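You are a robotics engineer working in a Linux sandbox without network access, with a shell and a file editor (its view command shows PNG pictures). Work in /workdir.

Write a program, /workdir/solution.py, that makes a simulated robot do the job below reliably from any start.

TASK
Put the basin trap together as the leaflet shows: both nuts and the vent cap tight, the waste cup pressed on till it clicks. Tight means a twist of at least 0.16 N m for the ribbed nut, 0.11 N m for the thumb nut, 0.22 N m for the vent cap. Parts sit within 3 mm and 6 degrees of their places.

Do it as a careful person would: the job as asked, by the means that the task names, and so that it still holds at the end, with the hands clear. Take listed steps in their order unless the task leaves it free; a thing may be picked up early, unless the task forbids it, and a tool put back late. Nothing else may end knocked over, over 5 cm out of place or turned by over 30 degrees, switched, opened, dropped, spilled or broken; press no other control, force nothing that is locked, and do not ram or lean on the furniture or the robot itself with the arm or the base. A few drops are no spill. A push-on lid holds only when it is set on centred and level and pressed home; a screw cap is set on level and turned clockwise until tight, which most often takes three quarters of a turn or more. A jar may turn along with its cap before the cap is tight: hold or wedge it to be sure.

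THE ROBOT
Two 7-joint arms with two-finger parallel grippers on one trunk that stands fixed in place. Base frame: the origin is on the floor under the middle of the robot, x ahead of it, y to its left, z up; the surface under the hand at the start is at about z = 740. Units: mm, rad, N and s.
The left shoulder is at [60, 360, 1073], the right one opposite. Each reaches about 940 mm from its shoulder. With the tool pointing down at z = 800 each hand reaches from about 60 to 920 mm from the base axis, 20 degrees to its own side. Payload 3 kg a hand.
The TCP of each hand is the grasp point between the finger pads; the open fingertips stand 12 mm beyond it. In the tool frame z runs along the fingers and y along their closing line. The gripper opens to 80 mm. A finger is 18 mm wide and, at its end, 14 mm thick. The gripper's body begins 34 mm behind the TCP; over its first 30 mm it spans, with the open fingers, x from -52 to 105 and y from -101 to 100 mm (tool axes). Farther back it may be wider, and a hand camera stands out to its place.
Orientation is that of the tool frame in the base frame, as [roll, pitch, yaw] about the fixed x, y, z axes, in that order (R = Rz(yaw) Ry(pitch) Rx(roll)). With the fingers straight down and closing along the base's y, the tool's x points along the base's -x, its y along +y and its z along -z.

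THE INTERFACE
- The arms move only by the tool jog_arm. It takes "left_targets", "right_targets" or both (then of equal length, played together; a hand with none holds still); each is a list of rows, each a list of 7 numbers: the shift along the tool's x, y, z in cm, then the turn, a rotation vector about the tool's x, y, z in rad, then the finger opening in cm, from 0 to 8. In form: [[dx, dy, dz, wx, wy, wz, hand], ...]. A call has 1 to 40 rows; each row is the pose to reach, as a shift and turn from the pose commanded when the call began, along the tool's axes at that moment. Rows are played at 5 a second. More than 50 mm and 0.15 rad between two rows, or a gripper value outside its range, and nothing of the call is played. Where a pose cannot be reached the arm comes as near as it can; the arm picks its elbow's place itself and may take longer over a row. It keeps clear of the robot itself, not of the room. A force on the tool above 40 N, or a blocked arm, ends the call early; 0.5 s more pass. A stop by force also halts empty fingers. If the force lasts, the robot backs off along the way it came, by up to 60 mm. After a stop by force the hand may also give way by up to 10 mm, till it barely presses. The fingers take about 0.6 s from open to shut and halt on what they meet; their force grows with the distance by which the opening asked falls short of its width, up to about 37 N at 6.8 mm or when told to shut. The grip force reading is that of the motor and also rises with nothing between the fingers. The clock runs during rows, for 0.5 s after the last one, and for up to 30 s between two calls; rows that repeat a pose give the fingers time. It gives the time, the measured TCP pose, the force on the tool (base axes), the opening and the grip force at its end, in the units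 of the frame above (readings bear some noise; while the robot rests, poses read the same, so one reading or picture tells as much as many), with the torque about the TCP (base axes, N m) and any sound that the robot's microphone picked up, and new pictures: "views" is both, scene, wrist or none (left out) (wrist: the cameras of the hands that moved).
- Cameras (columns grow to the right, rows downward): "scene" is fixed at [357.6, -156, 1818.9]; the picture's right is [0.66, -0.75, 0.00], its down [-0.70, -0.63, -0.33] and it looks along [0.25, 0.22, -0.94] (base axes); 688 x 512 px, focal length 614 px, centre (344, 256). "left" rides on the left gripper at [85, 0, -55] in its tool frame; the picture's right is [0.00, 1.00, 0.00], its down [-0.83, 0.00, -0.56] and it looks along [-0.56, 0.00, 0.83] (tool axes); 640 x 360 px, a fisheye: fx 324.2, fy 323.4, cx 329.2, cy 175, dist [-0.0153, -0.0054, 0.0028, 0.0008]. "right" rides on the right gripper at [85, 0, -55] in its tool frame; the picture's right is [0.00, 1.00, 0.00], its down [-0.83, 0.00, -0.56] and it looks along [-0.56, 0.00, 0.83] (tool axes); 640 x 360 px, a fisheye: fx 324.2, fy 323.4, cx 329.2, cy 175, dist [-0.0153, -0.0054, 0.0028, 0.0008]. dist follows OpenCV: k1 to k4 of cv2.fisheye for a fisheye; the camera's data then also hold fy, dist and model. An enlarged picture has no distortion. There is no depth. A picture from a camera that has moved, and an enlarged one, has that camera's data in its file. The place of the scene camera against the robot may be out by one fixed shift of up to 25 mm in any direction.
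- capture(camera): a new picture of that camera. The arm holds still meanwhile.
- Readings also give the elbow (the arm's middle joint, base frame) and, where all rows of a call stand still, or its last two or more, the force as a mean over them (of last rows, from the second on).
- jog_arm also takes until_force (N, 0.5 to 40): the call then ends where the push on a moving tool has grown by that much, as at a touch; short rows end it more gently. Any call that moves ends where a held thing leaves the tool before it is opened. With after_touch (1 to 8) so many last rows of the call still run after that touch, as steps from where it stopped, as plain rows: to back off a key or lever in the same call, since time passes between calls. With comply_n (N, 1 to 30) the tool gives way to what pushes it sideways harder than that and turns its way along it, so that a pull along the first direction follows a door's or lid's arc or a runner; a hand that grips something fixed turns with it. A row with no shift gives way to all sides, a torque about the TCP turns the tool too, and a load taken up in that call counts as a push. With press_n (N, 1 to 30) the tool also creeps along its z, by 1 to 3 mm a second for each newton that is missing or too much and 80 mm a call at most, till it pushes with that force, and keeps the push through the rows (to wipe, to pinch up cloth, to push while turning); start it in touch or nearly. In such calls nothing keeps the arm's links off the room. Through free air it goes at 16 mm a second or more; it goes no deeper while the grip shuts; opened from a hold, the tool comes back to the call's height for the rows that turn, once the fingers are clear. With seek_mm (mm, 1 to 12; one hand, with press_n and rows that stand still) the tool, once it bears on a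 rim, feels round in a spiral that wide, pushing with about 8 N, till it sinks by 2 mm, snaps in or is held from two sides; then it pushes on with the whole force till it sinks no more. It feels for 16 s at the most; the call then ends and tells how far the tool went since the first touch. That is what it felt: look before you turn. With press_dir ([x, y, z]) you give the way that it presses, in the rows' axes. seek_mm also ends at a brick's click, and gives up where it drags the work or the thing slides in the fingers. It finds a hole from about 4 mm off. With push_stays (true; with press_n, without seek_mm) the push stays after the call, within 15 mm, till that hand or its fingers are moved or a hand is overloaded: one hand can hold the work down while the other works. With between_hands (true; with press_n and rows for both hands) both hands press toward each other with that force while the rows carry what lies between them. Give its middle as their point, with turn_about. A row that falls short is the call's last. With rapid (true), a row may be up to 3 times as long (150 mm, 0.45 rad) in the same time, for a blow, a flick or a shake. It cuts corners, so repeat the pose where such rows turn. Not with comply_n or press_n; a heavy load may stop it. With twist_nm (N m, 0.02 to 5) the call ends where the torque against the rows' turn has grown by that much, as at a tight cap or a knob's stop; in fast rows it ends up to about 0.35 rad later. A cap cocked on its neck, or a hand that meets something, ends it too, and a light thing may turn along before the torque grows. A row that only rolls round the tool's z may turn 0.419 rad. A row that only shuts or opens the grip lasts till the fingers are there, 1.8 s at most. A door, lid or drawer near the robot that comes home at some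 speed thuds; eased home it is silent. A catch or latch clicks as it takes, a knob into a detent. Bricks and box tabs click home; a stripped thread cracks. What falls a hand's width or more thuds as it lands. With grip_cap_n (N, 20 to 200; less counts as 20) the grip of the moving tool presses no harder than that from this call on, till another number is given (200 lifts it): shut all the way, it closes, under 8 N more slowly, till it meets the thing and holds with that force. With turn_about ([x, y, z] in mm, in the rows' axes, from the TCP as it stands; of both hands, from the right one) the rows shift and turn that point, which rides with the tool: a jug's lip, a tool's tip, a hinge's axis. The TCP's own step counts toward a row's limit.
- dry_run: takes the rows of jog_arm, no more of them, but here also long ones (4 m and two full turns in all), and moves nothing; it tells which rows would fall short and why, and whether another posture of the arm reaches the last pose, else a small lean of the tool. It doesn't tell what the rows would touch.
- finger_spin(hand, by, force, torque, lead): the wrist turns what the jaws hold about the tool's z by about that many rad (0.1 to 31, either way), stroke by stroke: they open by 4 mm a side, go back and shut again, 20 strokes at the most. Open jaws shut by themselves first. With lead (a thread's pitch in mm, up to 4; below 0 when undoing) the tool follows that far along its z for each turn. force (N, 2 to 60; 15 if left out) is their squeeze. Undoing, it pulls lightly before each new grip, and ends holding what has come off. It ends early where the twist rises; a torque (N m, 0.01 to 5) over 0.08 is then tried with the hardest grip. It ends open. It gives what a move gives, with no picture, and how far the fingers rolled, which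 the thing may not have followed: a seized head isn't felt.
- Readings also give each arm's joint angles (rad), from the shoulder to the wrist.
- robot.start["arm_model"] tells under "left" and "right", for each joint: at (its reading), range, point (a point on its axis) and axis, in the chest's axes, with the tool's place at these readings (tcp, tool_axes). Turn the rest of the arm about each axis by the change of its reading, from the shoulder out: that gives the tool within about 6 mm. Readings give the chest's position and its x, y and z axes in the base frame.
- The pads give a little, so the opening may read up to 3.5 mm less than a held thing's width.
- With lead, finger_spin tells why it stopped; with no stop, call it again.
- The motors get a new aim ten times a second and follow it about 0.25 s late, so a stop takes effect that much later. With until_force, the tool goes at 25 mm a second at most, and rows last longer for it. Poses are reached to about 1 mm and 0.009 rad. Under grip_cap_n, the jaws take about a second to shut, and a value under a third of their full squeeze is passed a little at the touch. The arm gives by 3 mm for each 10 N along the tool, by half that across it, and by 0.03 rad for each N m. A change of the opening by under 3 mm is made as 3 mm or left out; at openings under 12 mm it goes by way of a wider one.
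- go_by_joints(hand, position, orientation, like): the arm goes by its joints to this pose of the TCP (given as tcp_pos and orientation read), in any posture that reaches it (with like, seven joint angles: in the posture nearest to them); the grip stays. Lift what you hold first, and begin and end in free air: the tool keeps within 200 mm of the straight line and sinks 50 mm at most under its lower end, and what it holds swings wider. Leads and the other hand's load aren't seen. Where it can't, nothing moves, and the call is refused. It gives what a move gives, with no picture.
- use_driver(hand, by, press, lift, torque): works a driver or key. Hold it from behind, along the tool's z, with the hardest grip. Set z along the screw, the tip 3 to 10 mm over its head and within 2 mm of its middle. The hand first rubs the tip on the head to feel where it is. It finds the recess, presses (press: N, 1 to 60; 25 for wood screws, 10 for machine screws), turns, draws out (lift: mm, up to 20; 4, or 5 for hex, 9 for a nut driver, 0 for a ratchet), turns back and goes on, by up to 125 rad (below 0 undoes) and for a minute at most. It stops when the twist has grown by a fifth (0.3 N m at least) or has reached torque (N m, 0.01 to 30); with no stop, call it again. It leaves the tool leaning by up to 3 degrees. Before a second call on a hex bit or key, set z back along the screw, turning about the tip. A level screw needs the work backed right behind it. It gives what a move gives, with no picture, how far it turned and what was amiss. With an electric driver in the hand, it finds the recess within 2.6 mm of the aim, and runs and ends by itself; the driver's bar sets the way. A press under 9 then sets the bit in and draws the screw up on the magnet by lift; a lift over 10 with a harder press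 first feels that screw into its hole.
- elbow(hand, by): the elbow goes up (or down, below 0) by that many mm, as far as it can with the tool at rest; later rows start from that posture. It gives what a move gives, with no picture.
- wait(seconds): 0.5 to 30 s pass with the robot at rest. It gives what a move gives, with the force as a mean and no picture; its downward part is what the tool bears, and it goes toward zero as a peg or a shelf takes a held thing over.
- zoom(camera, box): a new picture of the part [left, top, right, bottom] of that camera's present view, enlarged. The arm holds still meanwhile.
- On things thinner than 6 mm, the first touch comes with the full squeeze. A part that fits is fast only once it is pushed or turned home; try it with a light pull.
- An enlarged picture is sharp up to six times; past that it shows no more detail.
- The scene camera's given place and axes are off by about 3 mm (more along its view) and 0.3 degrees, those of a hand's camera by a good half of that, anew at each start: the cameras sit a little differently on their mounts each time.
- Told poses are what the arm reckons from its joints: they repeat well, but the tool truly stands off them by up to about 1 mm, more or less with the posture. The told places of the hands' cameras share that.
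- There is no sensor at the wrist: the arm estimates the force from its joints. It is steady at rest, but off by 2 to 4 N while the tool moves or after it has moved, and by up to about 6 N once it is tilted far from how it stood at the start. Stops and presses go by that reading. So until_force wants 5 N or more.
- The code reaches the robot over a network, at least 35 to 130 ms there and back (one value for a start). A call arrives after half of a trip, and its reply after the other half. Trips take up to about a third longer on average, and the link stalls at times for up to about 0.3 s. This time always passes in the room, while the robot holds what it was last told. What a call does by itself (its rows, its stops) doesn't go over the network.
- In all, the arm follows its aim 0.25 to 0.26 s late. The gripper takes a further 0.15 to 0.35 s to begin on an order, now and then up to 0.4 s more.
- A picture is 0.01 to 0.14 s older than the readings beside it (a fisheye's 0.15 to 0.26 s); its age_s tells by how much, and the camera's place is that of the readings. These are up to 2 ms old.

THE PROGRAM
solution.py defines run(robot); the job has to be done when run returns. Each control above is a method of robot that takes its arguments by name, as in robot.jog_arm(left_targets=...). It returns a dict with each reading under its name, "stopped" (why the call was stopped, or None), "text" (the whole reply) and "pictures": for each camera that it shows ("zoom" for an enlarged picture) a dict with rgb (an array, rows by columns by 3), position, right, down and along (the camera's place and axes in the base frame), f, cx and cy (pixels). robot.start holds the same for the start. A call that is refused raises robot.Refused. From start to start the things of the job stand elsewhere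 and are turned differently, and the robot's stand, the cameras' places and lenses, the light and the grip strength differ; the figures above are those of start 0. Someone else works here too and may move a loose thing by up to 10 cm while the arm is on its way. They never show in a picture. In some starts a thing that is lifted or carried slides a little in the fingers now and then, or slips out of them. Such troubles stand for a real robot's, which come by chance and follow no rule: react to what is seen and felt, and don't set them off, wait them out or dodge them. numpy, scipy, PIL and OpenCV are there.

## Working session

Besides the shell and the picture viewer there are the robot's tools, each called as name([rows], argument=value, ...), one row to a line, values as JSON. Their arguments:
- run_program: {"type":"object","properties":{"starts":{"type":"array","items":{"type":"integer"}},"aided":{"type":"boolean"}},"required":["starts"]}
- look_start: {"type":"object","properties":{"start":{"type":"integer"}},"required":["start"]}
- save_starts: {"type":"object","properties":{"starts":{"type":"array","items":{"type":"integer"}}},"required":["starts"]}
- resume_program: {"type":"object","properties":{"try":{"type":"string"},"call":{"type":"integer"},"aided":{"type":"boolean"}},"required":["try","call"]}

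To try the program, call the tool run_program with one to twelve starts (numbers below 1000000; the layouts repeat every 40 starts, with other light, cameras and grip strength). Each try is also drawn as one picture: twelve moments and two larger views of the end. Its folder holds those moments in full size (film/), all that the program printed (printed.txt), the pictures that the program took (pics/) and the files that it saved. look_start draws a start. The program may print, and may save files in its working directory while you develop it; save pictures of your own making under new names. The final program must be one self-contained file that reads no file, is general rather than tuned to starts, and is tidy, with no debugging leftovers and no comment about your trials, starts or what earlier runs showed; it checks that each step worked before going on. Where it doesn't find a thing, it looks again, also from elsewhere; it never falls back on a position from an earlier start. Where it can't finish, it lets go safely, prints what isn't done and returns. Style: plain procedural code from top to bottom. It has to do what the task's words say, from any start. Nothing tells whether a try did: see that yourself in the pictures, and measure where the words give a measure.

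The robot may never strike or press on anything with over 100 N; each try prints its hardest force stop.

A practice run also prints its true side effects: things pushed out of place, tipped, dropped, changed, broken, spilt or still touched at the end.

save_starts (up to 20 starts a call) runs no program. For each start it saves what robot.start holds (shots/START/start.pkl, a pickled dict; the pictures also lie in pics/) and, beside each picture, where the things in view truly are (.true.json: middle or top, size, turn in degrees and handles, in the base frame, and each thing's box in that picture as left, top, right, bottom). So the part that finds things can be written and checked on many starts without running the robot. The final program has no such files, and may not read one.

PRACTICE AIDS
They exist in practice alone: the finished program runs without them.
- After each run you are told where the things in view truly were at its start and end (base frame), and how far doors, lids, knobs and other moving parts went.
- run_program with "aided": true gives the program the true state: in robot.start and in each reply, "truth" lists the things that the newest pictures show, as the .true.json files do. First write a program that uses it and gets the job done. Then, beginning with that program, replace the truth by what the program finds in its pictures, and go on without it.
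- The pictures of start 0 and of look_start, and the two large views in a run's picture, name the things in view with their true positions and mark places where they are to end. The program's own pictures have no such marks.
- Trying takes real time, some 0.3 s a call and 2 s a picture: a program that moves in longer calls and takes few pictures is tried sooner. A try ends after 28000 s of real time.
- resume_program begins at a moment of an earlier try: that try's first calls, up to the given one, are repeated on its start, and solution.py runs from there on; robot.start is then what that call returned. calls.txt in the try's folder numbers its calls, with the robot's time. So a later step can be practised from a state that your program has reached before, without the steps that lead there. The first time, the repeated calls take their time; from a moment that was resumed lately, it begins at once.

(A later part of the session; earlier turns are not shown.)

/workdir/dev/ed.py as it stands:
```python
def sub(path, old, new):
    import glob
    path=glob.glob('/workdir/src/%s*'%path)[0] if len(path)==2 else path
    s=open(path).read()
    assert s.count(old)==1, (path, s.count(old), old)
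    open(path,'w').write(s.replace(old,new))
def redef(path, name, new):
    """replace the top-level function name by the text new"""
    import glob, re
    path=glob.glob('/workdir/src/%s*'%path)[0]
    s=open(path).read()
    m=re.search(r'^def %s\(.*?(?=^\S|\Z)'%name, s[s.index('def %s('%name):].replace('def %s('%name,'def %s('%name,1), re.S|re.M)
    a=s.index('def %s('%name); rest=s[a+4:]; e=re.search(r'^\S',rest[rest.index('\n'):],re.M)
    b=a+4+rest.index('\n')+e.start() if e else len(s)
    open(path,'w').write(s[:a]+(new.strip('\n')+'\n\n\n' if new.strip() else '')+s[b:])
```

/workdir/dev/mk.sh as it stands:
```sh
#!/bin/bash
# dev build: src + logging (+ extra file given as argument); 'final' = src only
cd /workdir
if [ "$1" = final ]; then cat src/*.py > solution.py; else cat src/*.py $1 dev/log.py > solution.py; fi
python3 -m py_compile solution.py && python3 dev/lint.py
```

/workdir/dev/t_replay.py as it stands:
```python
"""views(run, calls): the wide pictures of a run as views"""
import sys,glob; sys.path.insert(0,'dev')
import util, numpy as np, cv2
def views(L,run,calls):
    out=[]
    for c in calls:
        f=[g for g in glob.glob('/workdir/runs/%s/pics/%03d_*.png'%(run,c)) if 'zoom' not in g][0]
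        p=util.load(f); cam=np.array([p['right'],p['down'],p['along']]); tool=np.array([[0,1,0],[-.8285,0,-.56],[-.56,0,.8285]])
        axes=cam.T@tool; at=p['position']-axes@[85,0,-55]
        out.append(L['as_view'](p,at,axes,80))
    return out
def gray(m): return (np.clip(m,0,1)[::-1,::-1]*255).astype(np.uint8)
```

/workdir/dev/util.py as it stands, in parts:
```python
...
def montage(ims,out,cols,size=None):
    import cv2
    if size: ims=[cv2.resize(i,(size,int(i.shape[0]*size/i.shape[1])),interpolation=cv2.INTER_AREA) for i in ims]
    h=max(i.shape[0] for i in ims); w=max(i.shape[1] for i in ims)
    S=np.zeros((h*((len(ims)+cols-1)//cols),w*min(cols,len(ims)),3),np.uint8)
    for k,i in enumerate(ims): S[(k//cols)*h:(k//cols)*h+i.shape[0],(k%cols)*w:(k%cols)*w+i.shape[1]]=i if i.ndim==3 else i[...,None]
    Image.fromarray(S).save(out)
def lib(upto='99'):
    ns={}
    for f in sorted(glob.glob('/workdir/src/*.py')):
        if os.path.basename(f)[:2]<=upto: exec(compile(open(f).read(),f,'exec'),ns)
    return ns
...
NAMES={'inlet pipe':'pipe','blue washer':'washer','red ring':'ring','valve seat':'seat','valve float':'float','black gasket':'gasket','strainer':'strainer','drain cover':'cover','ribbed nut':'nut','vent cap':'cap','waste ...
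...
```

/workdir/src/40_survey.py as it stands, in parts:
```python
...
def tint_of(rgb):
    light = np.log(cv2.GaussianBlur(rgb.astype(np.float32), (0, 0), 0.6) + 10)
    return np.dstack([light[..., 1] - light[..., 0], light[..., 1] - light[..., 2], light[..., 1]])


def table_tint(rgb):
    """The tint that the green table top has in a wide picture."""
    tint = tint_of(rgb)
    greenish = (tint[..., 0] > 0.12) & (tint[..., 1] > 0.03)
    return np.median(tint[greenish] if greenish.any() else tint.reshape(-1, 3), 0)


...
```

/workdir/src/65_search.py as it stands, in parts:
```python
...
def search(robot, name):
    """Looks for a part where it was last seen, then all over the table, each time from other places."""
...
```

View /tmp/m.png

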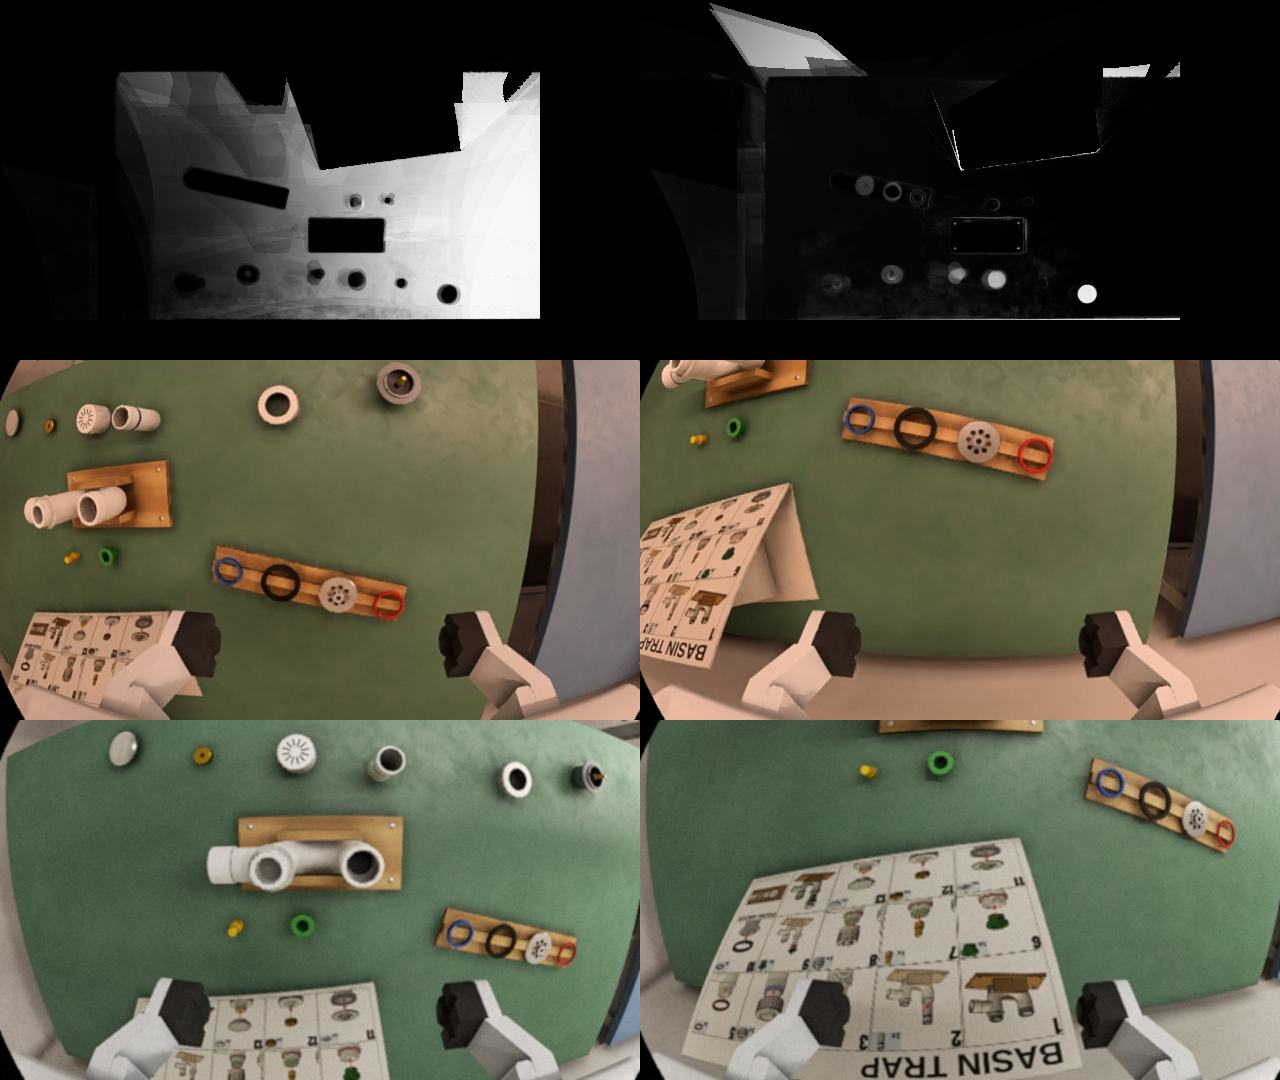

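```bash
cd /workdir; cat > dev/t_cast.py <<'E'
import sys,glob,os; sys.path.insert(0,'dev')
import util, numpy as np, cv2, pickle
from PIL import Image
L=util.lib('40'); np.set_printoptions(suppress=True,precision=2,linewidth=200)
rows={}
for d in sorted(glob.glob('runs/*_start*'))+sorted(glob.glob('shots/*')):
    s=int(d.split('start')[-1].split('/')[-1])
    for h in ('left','right'):
        fs=sorted(glob.glob(d+'/pics/*_%s.png'%h))
        if (s,h) in rows or len(fs)<2: continue
        rgb=np.array(Image.open(fs[1]).convert('RGB')); t=L['tint_of'](rgb)
        white=np.median(np.vstack([t[330:352,125:160].reshape(-1,3),t[330:352,520:555].reshape(-1,3)]),0)
        old=L['table_tint'](rgb); g=((t[...,0]>0.12)&(t[...,1]>0.03)).mean()
        mid=np.median(t[20:240,100:540].reshape(-1,3),0)
        rows[s,h]=np.r_[white,old,mid,g,rgb[330:352,125:160].mean((0,1))],fs[1]
pickle.dump(rows,open('/tmp/cast.pkl','wb'))
A=np.array([r[0] for r in rows.values()]); K=list(rows); print(len(A))
for n,c in (('white',A[:,:3]),('mid',A[:,6:9]),('mid-white',A[:,6:9]-A[:,:3]),('old-mid',A[:,3:6]-A[:,6:9])):
    print(n); print(np.percentile(c,[0,1,5,50,95,99,100],axis=0).T)
for k in np.argsort(A[:,6])[:14]: print(K[k],A[k])
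for k in np.argsort(A[:,7])[:8]: print(K[k],A[k])
E
python3 dev/t_cast.py
```

```text
420
white
[[-0.21 -0.08 -0.04  0.01  0.06  0.08  0.18]
 [-0.11 -0.05 -0.03  0.02  0.07  0.1   0.13]
 [ 4.66  5.    5.09  5.28  5.45  5.51  5.58]]
mid
[[-0.12 -0.1  -0.02  0.21  0.28  0.32  0.43]
 [ 0.04  0.07  0.11  0.2   0.27  0.31  0.35]
 [ 4.09  4.57  4.66  4.88  5.07  5.15  5.34]]
mid-white
[[-0.1  -0.07 -0.03  0.21  0.24  0.26  0.27]
 [ 0.08  0.09  0.12  0.18  0.22  0.24  0.25]
 [-1.05 -0.63 -0.55 -0.39 -0.24 -0.15 -0.1 ]]
old-mid
[[ 0.    0.01  0.01  0.03  0.27  0.32  0.4 ]
 [-0.    0.    0.    0.02  0.07  0.08  0.49]
 [-0.26 -0.08 -0.05 -0.    0.1   0.13  0.54]]
(98, 'left') [ -0.02   0.02   5.42   0.18   0.26   5.08  -0.12   0.18   4.98   0.3  214.76 211.58 207.73]
(578, 'left') [ -0.03   0.05   5.3    0.19   0.27   4.83  -0.12   0.2    4.69   0.34 200.   193.41 183.14]
(298, 'right') [ -0.06   0.04   5.21   0.18   0.22   4.98  -0.11   0.13   4.85   0.29 162.65 153.23 146.59]
(533, 'left') [ -0.08   0.09   5.17   0.15   0.31   4.95  -0.1    0.23   4.91   0.28 170.41 157.38 142.96]
(578, 'right') [ -0.03   0.03   5.31   0.2    0.24   4.92  -0.1    0.16   4.8    0.33 194.75 189.04 182.05]
(40, 'right') [ -0.04   0.04   5.27   0.22   0.23   4.87  -0.1    0.15   4.74   0.32 185.14 177.85 170.5 ]
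(98, 'right') [ -0.01   0.02   5.28   0.19   0.25   4.97  -0.09   0.16   4.86   0.33 173.57 172.1  167.85]
(178, 'left') [  0.     0.02   5.23   0.24   0.22   4.81  -0.07   0.15   4.71   0.34 173.8  174.45 171.73]
(178, 'right') [ -0.01   0.03   5.15   0.23   0.24   4.78  -0.07   0.16   4.71   0.34 152.53 151.76 144.91]
(658, 'left') [  0.01   0.01   5.13   0.26   0.22   4.75  -0.07   0.15   4.63   0.34 141.79 146.02 142.64]
(453, 'right') [ -0.04   0.07   5.15   0.2    0.29   4.71  -0.06   0.24   4.65   0.39 154.58 147.94 136.26]
(658, 'right') [  0.01   0.02   5.09   0.26   0.23   4.68  -0.05   0.14   4.57   0.34 128.73 131.11 127.45]
(740, 'right') [ -0.03   0.01   5.17   0.2    0.24   4.75  -0.05   0.17   4.67   0.4  149.75 146.59 145.48]
(298, 'left') [  0.02  -0.02   5.17   0.24   0.15   5.05  -0.05   0.08   4.95   0.35 159.46 163.02 167.98]
(293, 'right') [  0.04  -0.03   5.32   0.32   0.1    5.     0.04   0.04   4.95   0.41 175.04 184.82 192.95]
(738, 'right') [  0.08  -0.04   5.19   0.34   0.14   4.93   0.04   0.05   4.81   0.35 147.59 162.11 168.58]
(744, 'right') [  0.07  -0.08   5.33   0.34   0.07   4.87   0.32   0.05   4.9    0.42 172.91 187.41 204.37]
(37, 'left') [  0.03  -0.05   5.06   0.3    0.12   4.85   0.04   0.06   4.76   0.42 131.09 135.92 144.01]
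(60, 'left') [  0.06  -0.03   5.17   0.3    0.13   5.02   0.04   0.07   4.88   0.43 149.98 161.99 165.99]
(226, 'left') [  0.18  -0.11   5.35   0.44   0.07   4.67   0.43   0.07   4.72   0.56 174.   210.31 236.5 ]
(293, 'left') [  0.03  -0.01   5.29   0.29   0.12   5.07   0.04   0.07   5.     0.41 177.9  183.99 186.91]
(413, 'right') [  0.05  -0.03   5.17   0.33   0.13   4.86   0.07   0.07   4.78   0.41 136.02 146.92 151.27]
```

```bash
cd /workdir; cat > /tmp/a.py <<'E'
import sys,glob,os; sys.path.insert(0,'dev')
import util, numpy as np, cv2, pickle
from PIL import Image
from multiprocessing import Pool
L=util.lib('40'); np.set_printoptions(suppress=True,precision=2,linewidth=200)
def new(t):
    green=t[...,0]+t[...,1]
    return np.median(t[green>np.percentile(green,90)-0.2],0)
def one(f):
    rgb=np.array(Image.open(f).convert('RGB')); t=L['tint_of'](rgb)
    white=np.median(np.vstack([t[330:352,125:160].reshape(-1,3),t[330:352,520:555].reshape(-1,3)]),0)
    return np.r_[white,L['table_tint'](rgb),new(t)]
fs=[f for f in glob.glob('runs/*/pics/*_left.png')+glob.glob('runs/*/pics/*_right.png') if '/000_' not in f]
print(len(fs)); fs=fs[::2]
A=np.array(Pool(8).map(one,fs))
for n,c in (('new-white',A[:,6:9]-A[:,:3]),('old-white',A[:,3:6]-A[:,:3]),('new-old',A[:,6:9]-A[:,3:6])):
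    print(n); print(np.percentile(c,[0,.1,1,5,50,95,99,99.9,100],axis=0).T)
d=np.abs(A[:,6:8]-A[:,3:5]).max(1); seen=set()
for k in np.argsort(-d)[:200]:
    key=fs[k].split('/')[1]+fs[k][-8:]
    if key not in seen and len(seen)<14: seen.add(key); print(fs[k],A[k])
E
nproc; time python3 /tmp/a.py
```

```text
2
6537
new-white
[[ 0.04  0.05  0.16  0.21  0.24  0.28  0.29  0.31  0.35]
 [ 0.01  0.01  0.03  0.11  0.21  0.25  0.26  0.27  0.28]
 [-0.82 -0.74 -0.67 -0.62 -0.45 -0.12 -0.01  0.04  0.06]]
old-white
[[ 0.02  0.05  0.16  0.21  0.24  0.28  0.3   0.61  0.63]
 [ 0.01  0.01  0.03  0.1   0.21  0.25  0.26  0.73  0.75]
 [-0.92 -0.84 -0.69 -0.62 -0.44 -0.11 -0.    0.05  0.07]]
new-old
[[-0.41 -0.38 -0.02 -0.    0.    0.    0.01  0.02  0.02]
 [-0.52 -0.49 -0.02 -0.    0.    0.01  0.01  0.02  0.03]
 [-0.07 -0.07 -0.03 -0.02 -0.01  0.    0.03  0.38  0.41]]
runs/084_start36/pics/029_left.png [-0.2   0.14  4.87  0.4   0.9   4.14  0.02  0.37  4.53]
runs/066_start691/pics/008_left.png [-0.12  0.1   5.31  0.13  0.39  4.61  0.09  0.37  4.67]
runs/046_start208/pics/310_right.png [-0.03  0.05  4.95  0.21  0.14  4.9   0.23  0.17  4.89]
runs/044_start168/pics/1523_right.png [-0.06  0.09  5.14  0.19  0.24  4.98  0.16  0.22  4.99]
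runs/039_start59/pics/029_right.png [-0.1   0.1   5.24  0.13  0.37  4.64  0.11  0.36  4.67]
runs/044_start172/pics/1578_right.png [0.05 0.11 4.86 0.27 0.16 4.85 0.29 0.18 4.84]
runs/044_start164/pics/297_right.png [0.12 0.03 5.2  0.23 0.18 5.08 0.25 0.19 5.05]
runs/057_start533/pics/165_left.png [-0.07  0.08  5.29  0.15  0.31  5.04  0.13  0.3   5.09]
runs/046_start204/pics/206_right.png [0.07 0.17 4.92 0.23 0.25 4.96 0.24 0.26 4.94]
runs/044_start174/pics/425_right.png [ 0.02 -0.    5.41  0.25  0.18  5.07  0.26  0.19  5.04]
runs/059_start23/pics/013_right.png [-0.08  0.13  5.19  0.14  0.37  4.77  0.13  0.36  4.85]
runs/073_start738/pics/006_left.png [ 0.05 -0.02  5.4   0.28  0.15  5.01  0.29  0.16  4.99]
runs/053_start405/pics/755_left.png [ 0.03 -0.01  5.25  0.28  0.15  4.95  0.29  0.16  4.91]
runs/046_start206/pics/206_right.png [-0.03  0.2   4.97  0.21  0.25  4.97  0.22  0.27  4.96]
real	1m15.964s
user	2m5.628s
sys	0m21.901s
```

```bash
cd /workdir; python3 - <<'E'
import sys; sys.path.insert(0,'dev')
from ed import *
redef('40','table_tint','''def table_tint(rgb):
    """The tint that the table top has in a wide picture: whatever the camera's cast, it is the greenest large thing."""
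    tint = tint_of(rgb)
    green = tint[..., 0] + tint[..., 1]
    return np.median(tint[green > np.percentile(green, 90) - 0.2], 0)
''')
E
cat > dev/t_casts.py <<'E'
import sys; sys.path.insert(0,'dev')
from t_replay import *
import t_replay, re
from multiprocessing import Pool
np.set_printoptions(suppress=True,precision=2,linewidth=200)
def go(job):
    R,gains=job
    L=util.lib(); 
    calls=sorted(int(f.split('/')[-1][:3]) for f in glob.glob('runs/%s/pics/0??_*.png'%R) if re.search('left|right',f) and '/000' not in f)
    zoom=min(int(f.split('/')[-1].split('_')[0]) for f in glob.glob('runs/%s/pics/*_zoom.png'%R))
    calls=[c for c in calls if c<zoom]
    if '36' in R: calls=[c for c in calls if 44<=c<=68]
    load=util.load
    def ld(f):
        p=load(f); p['rgb']=np.clip(p['rgb']*np.exp(gains),0,255).astype(np.uint8); return p
    util.load=ld; V=views(L,R,calls); util.load=load
    ff,F=L['find_fixture'],L['FIXTURES']
    q0=ff(V[:4],'trap',True)[2]; m,y,q=ff(V,'trap',True); F['trap']=m,y; d=np.linalg.norm(L['GRID']-m[:2],axis=-1)
    b=ff(V,'board',d>150); F['board']=b[:2]; l=ff(V,'leaflet',(L['GRID'][...,0]>m[0]+120)&(d<550)); F['leaflet']=l[:2]
    L['note_parts'](V)
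    return R,gains,q0,m,b,l,{k:v[0] for k,v in L['PARTS'].items()}
if __name__=='__main__':
    G=[(0,0,0),(.22,0,-.15),(-.22,0,.15),(-.15,0,-.15),(.15,0,.15),(-.6,-.6,-.6),(.3,.3,.3)]
    for R in sys.argv[1:]:
        base=None
        for R,g,q0,m,b,l,P in Pool(2).map(go,[(R,np.array(g)) for g in G]):
            base=base or P
            print(R,g,'trap %.2f'%q0,m[:2],'board %.2f'%b[2],b[0][:2],'leaflet %.2f'%l[2],l[0][:2],'missing',[n for n in util.NAMES.values() if n not in P and n not in('board','leaflet')],'moved',{n:int(np.linalg.norm(P[n]-base[n])) for n in P if n in base and np.linalg.norm(P[n]-base[n])>5})
        print({k:v[:2].round().tolist() for k,v in base.items()})
E
time python3 dev/t_casts.py 084_start36 084_start31
```

```text
084_start36 [0 0 0] trap 0.51 [ 489. -178.] board 0.55 [627. 140.] leaflet 0.78 [ 813. -301.] missing [] moved {}
084_start36 [ 0.22  0.   -0.15] trap 0.52 [ 489. -178.] board 0.55 [627. 140.] leaflet 0.78 [ 813. -301.] missing [] moved {}
084_start36 [-0.22  0.    0.15] trap 0.50 [ 489. -178.] board 0.55 [627. 140.] leaflet 0.78 [ 813. -301.] missing [] moved {}
084_start36 [-0.15  0.   -0.15] trap 0.51 [ 489. -178.] board 0.55 [627. 140.] leaflet 0.78 [ 813. -301.] missing [] moved {}
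084_start36 [0.15 0.   0.15] trap 0.51 [ 489. -178.] board 0.55 [627. 140.] leaflet 0.78 [ 813. -301.] missing [] moved {}
084_start36 [-0.6 -0.6 -0.6] trap 0.53 [ 489. -178.] board 0.56 [627. 140.] leaflet 0.78 [ 813. -301.] missing [] moved {}
084_start36 [0.3 0.3 0.3] trap 0.49 [ 489. -178.] board 0.54 [627. 140.] leaflet 0.75 [ 813. -301.] missing ['nut'] moved {}
{'pipe': [375.0, -95.0], 'washer': [605.0, 28.0], 'nut': [373.0, 105.0], 'ring': [654.0, 260.0], 'seat': [591.0, -204.0], 'float': [597.0, -302.0], 'cap': [360.0, -206.0], 'cup': [345.0, 259.0], 'gasket': [621.0, 103.0], 'strainer': [637.0, 186.0], 'thumb': [350.0, -341.0], 'cover': [318.0, -481.0]}
084_start31 [0 0 0] trap 0.51 [639. 119.] board 0.58 [804. 413.] leaflet 0.82 [963.   8.] missing [] moved {}
084_start31 [ 0.22  0.   -0.15] trap 0.47 [639. 119.] board 0.56 [804. 413.] leaflet 0.80 [963.   8.] missing [] moved {}
084_start31 [-0.22  0.    0.15] trap 0.51 [639. 119.] board 0.58 [804. 413.] leaflet 0.81 [963.   8.] missing [] moved {}
084_start31 [-0.15  0.   -0.15] trap 0.52 [639. 119.] board 0.58 [804. 413.] leaflet 0.81 [963.   8.] missing [] moved {}
084_start31 [0.15 0.   0.15] trap 0.49 [639. 119.] board 0.58 [804. 413.] leaflet 0.82 [963.   8.] missing [] moved {}
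084_start31 [-0.6 -0.6 -0.6] trap 0.52 [639. 119.] board 0.59 [804. 413.] leaflet 0.81 [963.  11.] missing [] moved {}
084_start31 [0.3 0.3 0.3] trap 0.45 [636. 119.] board 0.54 [804. 413.] leaflet 0.81 [963.   8.] missing [] moved {}
{'pipe': [486.0, 464.0], 'washer': [774.0, 304.0], 'nut': [761.0, 134.0], 'ring': [845.0, 532.0], 'seat': [585.0, -235.0], 'float': [578.0, -26.0], 'cap': [718.0, -151.0], 'cup': [441.0, 371.0], 'gasket': [797.0, 377.0], 'strainer': [822.0, 458.0], 'thumb': [636.0, -160.0], 'cover': [483.0, -193.0]}
real	1m20.985s
user	2m14.867s
sys	0m5.835s
```

View /workdir/runs/084_start33/film.png

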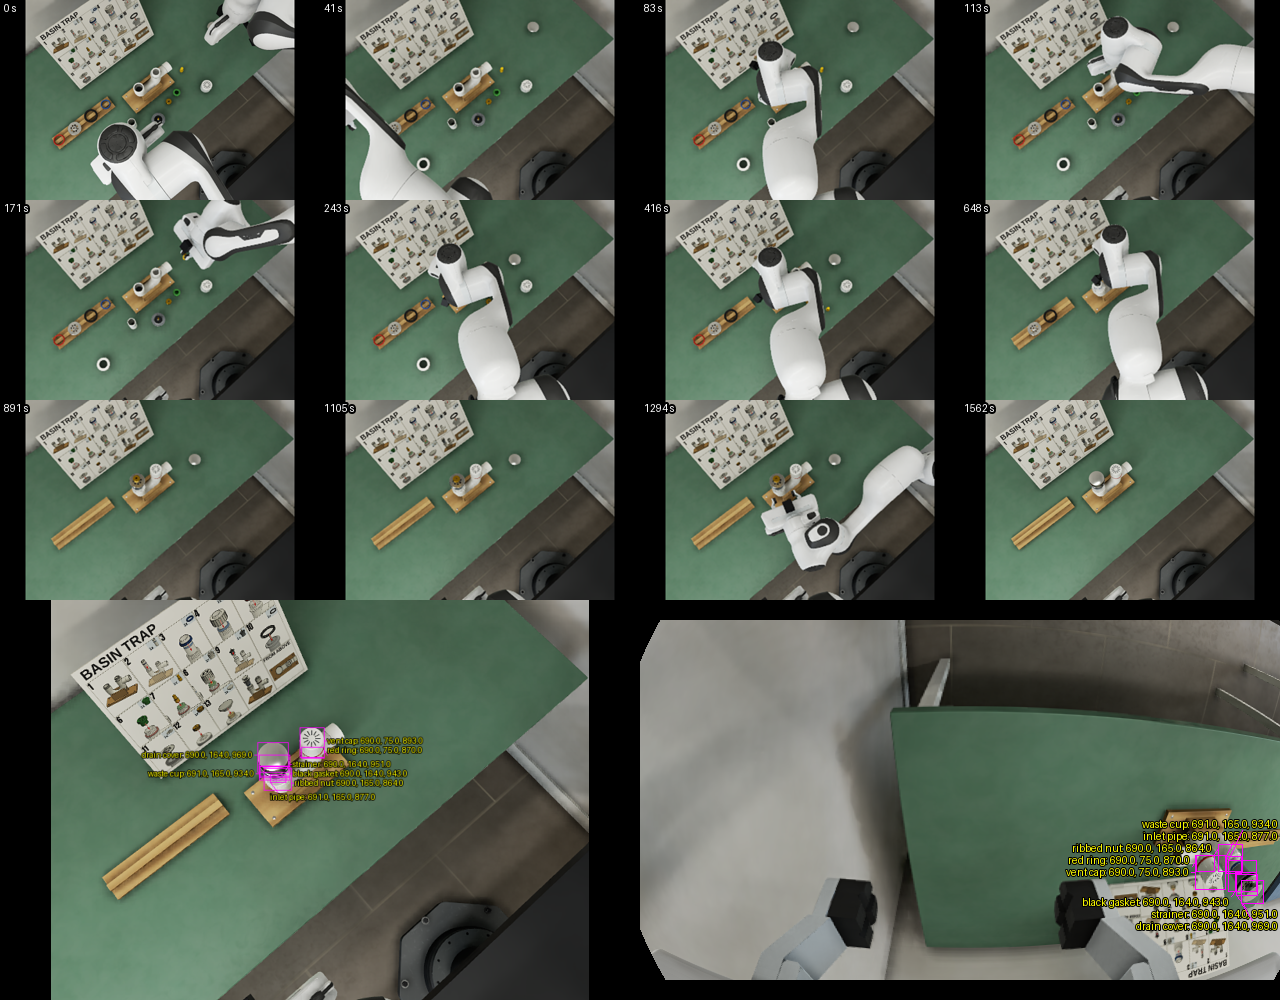

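```bash
cd /workdir; awk '$2>800' runs/084_start33/calls.txt | awk '{printf "%s:%s:%s ", $1,int($2),substr($4,1,8)}'; echo; ls runs/084_start33/pics/*.png | xargs -n1 basename | tail -16 | tr '\n' ' '
```

```text
300:802:go_by_jo 301:806:jog_arm 302:810:jog_arm 303:811:jog_arm 304:817:jog_arm 305:818:jog_arm 306:819:jog_arm 307:820:jog_arm 308:822:jog_arm 309:824:jog_arm 310:825:jog_arm 311:826:jog_arm 312:831:jog_arm 313:833:jog_arm 314:835:jog_arm 315:839:jog_arm 316:843:go_by_jo 317:848:jog_arm 318:848:zoom 319:854:jog_arm 320:859:jog_arm 321:863:go_by_jo 322:866:jog_arm 323:870:jog_arm 324:872:jog_arm 325:875:jog_arm 326:876:jog_arm 327:880:jog_arm 328:882:jog_arm 329:884:jog_arm 330:887:jog_arm 331:891:go_by_jo 332:898:go_by_jo 333:902:jog_arm 334:906:jog_arm 335:908:jog_arm 336:913:jog_arm 337:914:jog_arm 338:916:jog_arm 339:918:jog_arm 340:979:finger_s 341:984:jog_arm 342:1047:finger_s 343:1052:jog_arm 344:1057:finger_s 345:1059:finger_s 346:1061:finger_s 347:1063:finger_s 348:1065:finger_s 349:1067:finger_s 350:1069:finger_s 351:1071:jog_arm 352:1072:jog_arm 353:1073:jog_arm 354:1078:jog_arm 355:1081:jog_arm 356:1083:jog_arm 357:1086:jog_arm 358:1090:go_by_jo 359:1095:jog_arm 360:1095:zoom 361:1099:jog_arm 362:1104:jog_arm 363:1108:go_by_jo 364:1112:jog_arm 365:1116:jog_arm 366:1118:jog_arm 367:1123:jog_arm 368:1124:jog_arm 369:1125:jog_arm 370:1126:jog_arm 371:1129:jog_arm 372:1131:jog_arm 373:1131:jog_arm 374:1132:jog_arm 375:1137:jog_arm 376:1140:jog_arm 377:1142:jog_arm 378:1145:jog_arm 379:1149:go_by_jo 380:1154:jog_arm 381:1154:zoom 382:1159:jog_arm 383:1164:jog_arm 384:1168:go_by_jo 385:1172:jog_arm 386:1176:jog_arm 387:1178:jog_arm 388:1183:jog_arm 389:1185:jog_arm 390:1186:jog_arm 391:1187:jog_arm 392:1189:jog_arm 393:1191:jog_arm 394:1192:jog_arm 395:1193:jog_arm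 396:1198:jog_arm 397:1200:jog_arm 398:1202:jog_arm 399:1205:jog_arm 400:1209:go_by_jo 401:1215:jog_arm 402:1215:zoom 403:1221:jog_arm 404:1226:jog_arm 405:1230:go_by_jo 406:1233:jog_arm 407:1237:jog_arm 408:1239:jog_arm 409:1245:jog_arm 410:1246:jog_arm 411:1247:jog_arm 412:1248:jog_arm 413:1250:jog_arm 414:1252:jog_arm 415:1253:jog_arm 416:1254:jog_arm 417:1259:jog_arm 418:1261:jog_arm 419:1263:jog_arm 420:1266:jog_arm 421:1270:go_by_jo 422:1276:jog_arm 423:1276:zoom 424:1281:jog_arm 425:1286:jog_arm 426:1290:go_by_jo 427:1294:jog_arm 428:1297:jog_arm 429:1299:jog_arm 430:1304:jog_arm 431:1306:jog_arm 432:1308:jog_arm 433:1310:jog_arm 434:1371:finger_s 435:1437:finger_s 436:1495:finger_s 437:1496:jog_arm 438:1498:jog_arm 439:1498:jog_arm 440:1503:jog_arm 441:1506:jog_arm 442:1507:elbow 443:1509:jog_arm 444:1511:jog_arm 445:1514:jog_arm 446:1518:go_by_jo 447:1524:jog_arm 448:1524:zoom 449:1530:jog_arm 450:1531:elbow 451:1531:zoom 452:1533:jog_arm 453:1535:jog_arm 454:1536:jog_arm 455:1538:jog_arm 456:1539:jog_arm 457:1544:jog_arm 458:1544:zoom 459:1544:zoom 460:1546:jog_arm 461:1548:jog_arm 462:1551:jog_arm 463:1552:jog_arm 464:1553:jog_arm 465:1555:jog_arm 466:1555:zoom 467:1557:jog_arm 468:1562:jog_arm 
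317_zoom.png 318_zoom.png 326_zoom.png 328_zoom.png 335_zoom.png 336_zoom.png 363_zoom.png 408_zoom.png 430_zoom.png 452_zoom.png 474_zoom.png 502_zoom.png 505_zoom.png 512_zoom.png 513_zoom.png 520_zoom.png 
```

```bash
cd /workdir; python3 - <<'E'
import sys,json; sys.path.insert(0,'dev')
import util
ps=[util.load('runs/084_start33/pics/%d_zoom.png'%k) for k in (335,336,363,408,430,452,474,502)]
for p in ps: print(p['position'],p['along'])
util.montage([p['rgb'] for p in ps],'/tmp/m.png',4,320)
E
awk '$1>280 && $1<303' runs/084_start33/calls.txt | awk '{printf "%s:%s:%s ", $1,int($2),substr($4,1,8)}'
```

```text
[ 652.3  237.3 1077.1] [ 0.2594 -0.4921 -0.831 ]
[ 652.3  237.3 1077.1] [ 0.2595 -0.4922 -0.831 ]
[ 651.1  239.2 1073.9] [ 0.2606 -0.4993 -0.8263]
[ 651.6  240.3 1072.4] [ 0.2577 -0.4977 -0.8282]
[ 651.1  239.6 1074.9] [ 0.263  -0.5    -0.8251]
[ 650.3  237.5 1074.7] [ 0.2594 -0.4989 -0.827 ]
[ 651.   239.6 1073.3] [ 0.2595 -0.4994 -0.8266]
[ 650.8  238.4 1069.1] [ 0.2613 -0.5012 -0.825 ]
281:757:jog_arm 282:759:jog_arm 283:759:zoom 284:766:jog_arm 285:766:zoom 286:767:jog_arm 287:769:jog_arm 288:771:jog_arm 289:772:jog_arm 290:774:jog_arm 291:778:jog_arm 292:778:zoom 293:778:zoom 294:781:jog_arm 295:782:jog_arm 296:785:jog_arm 297:786:jog_arm 298:793:jog_arm 299:798:jog_arm 300:802:go_by_jo 301:806:jog_arm 302:810:jog_arm 
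```

View /tmp/m.png

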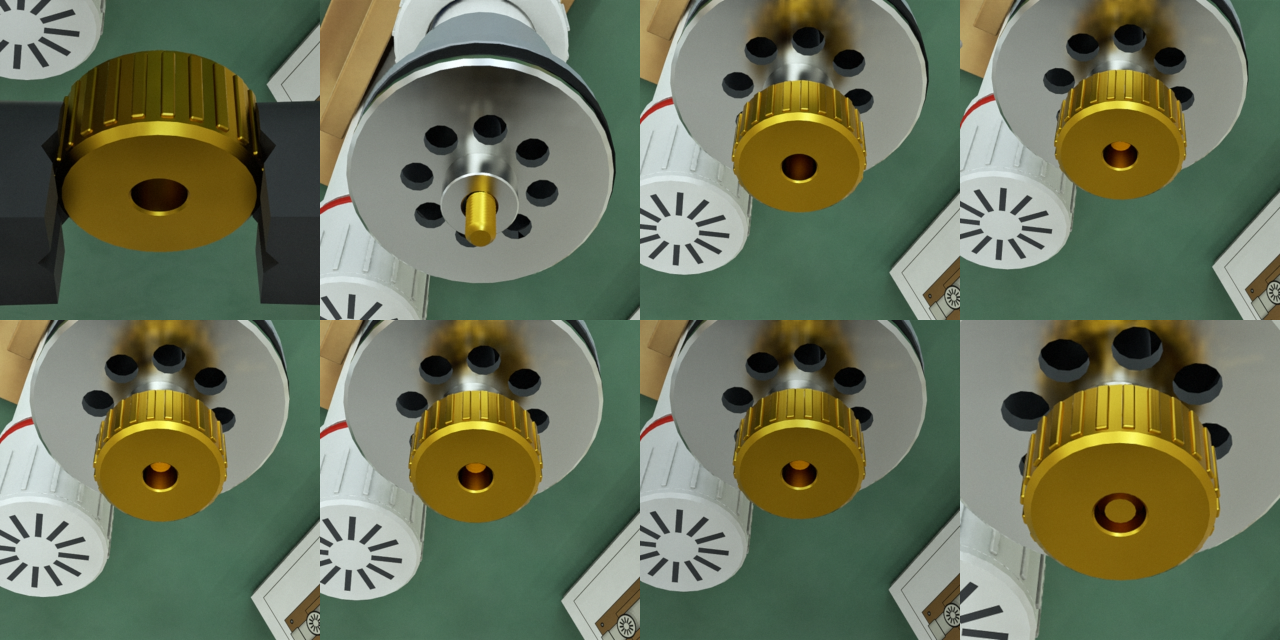

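```bash
cd /workdir; dev/mk.sh; cp -r src data/src_v12; cat src/*.py > data/final_v12.py
```

```text
unused: []
longest line 124
```

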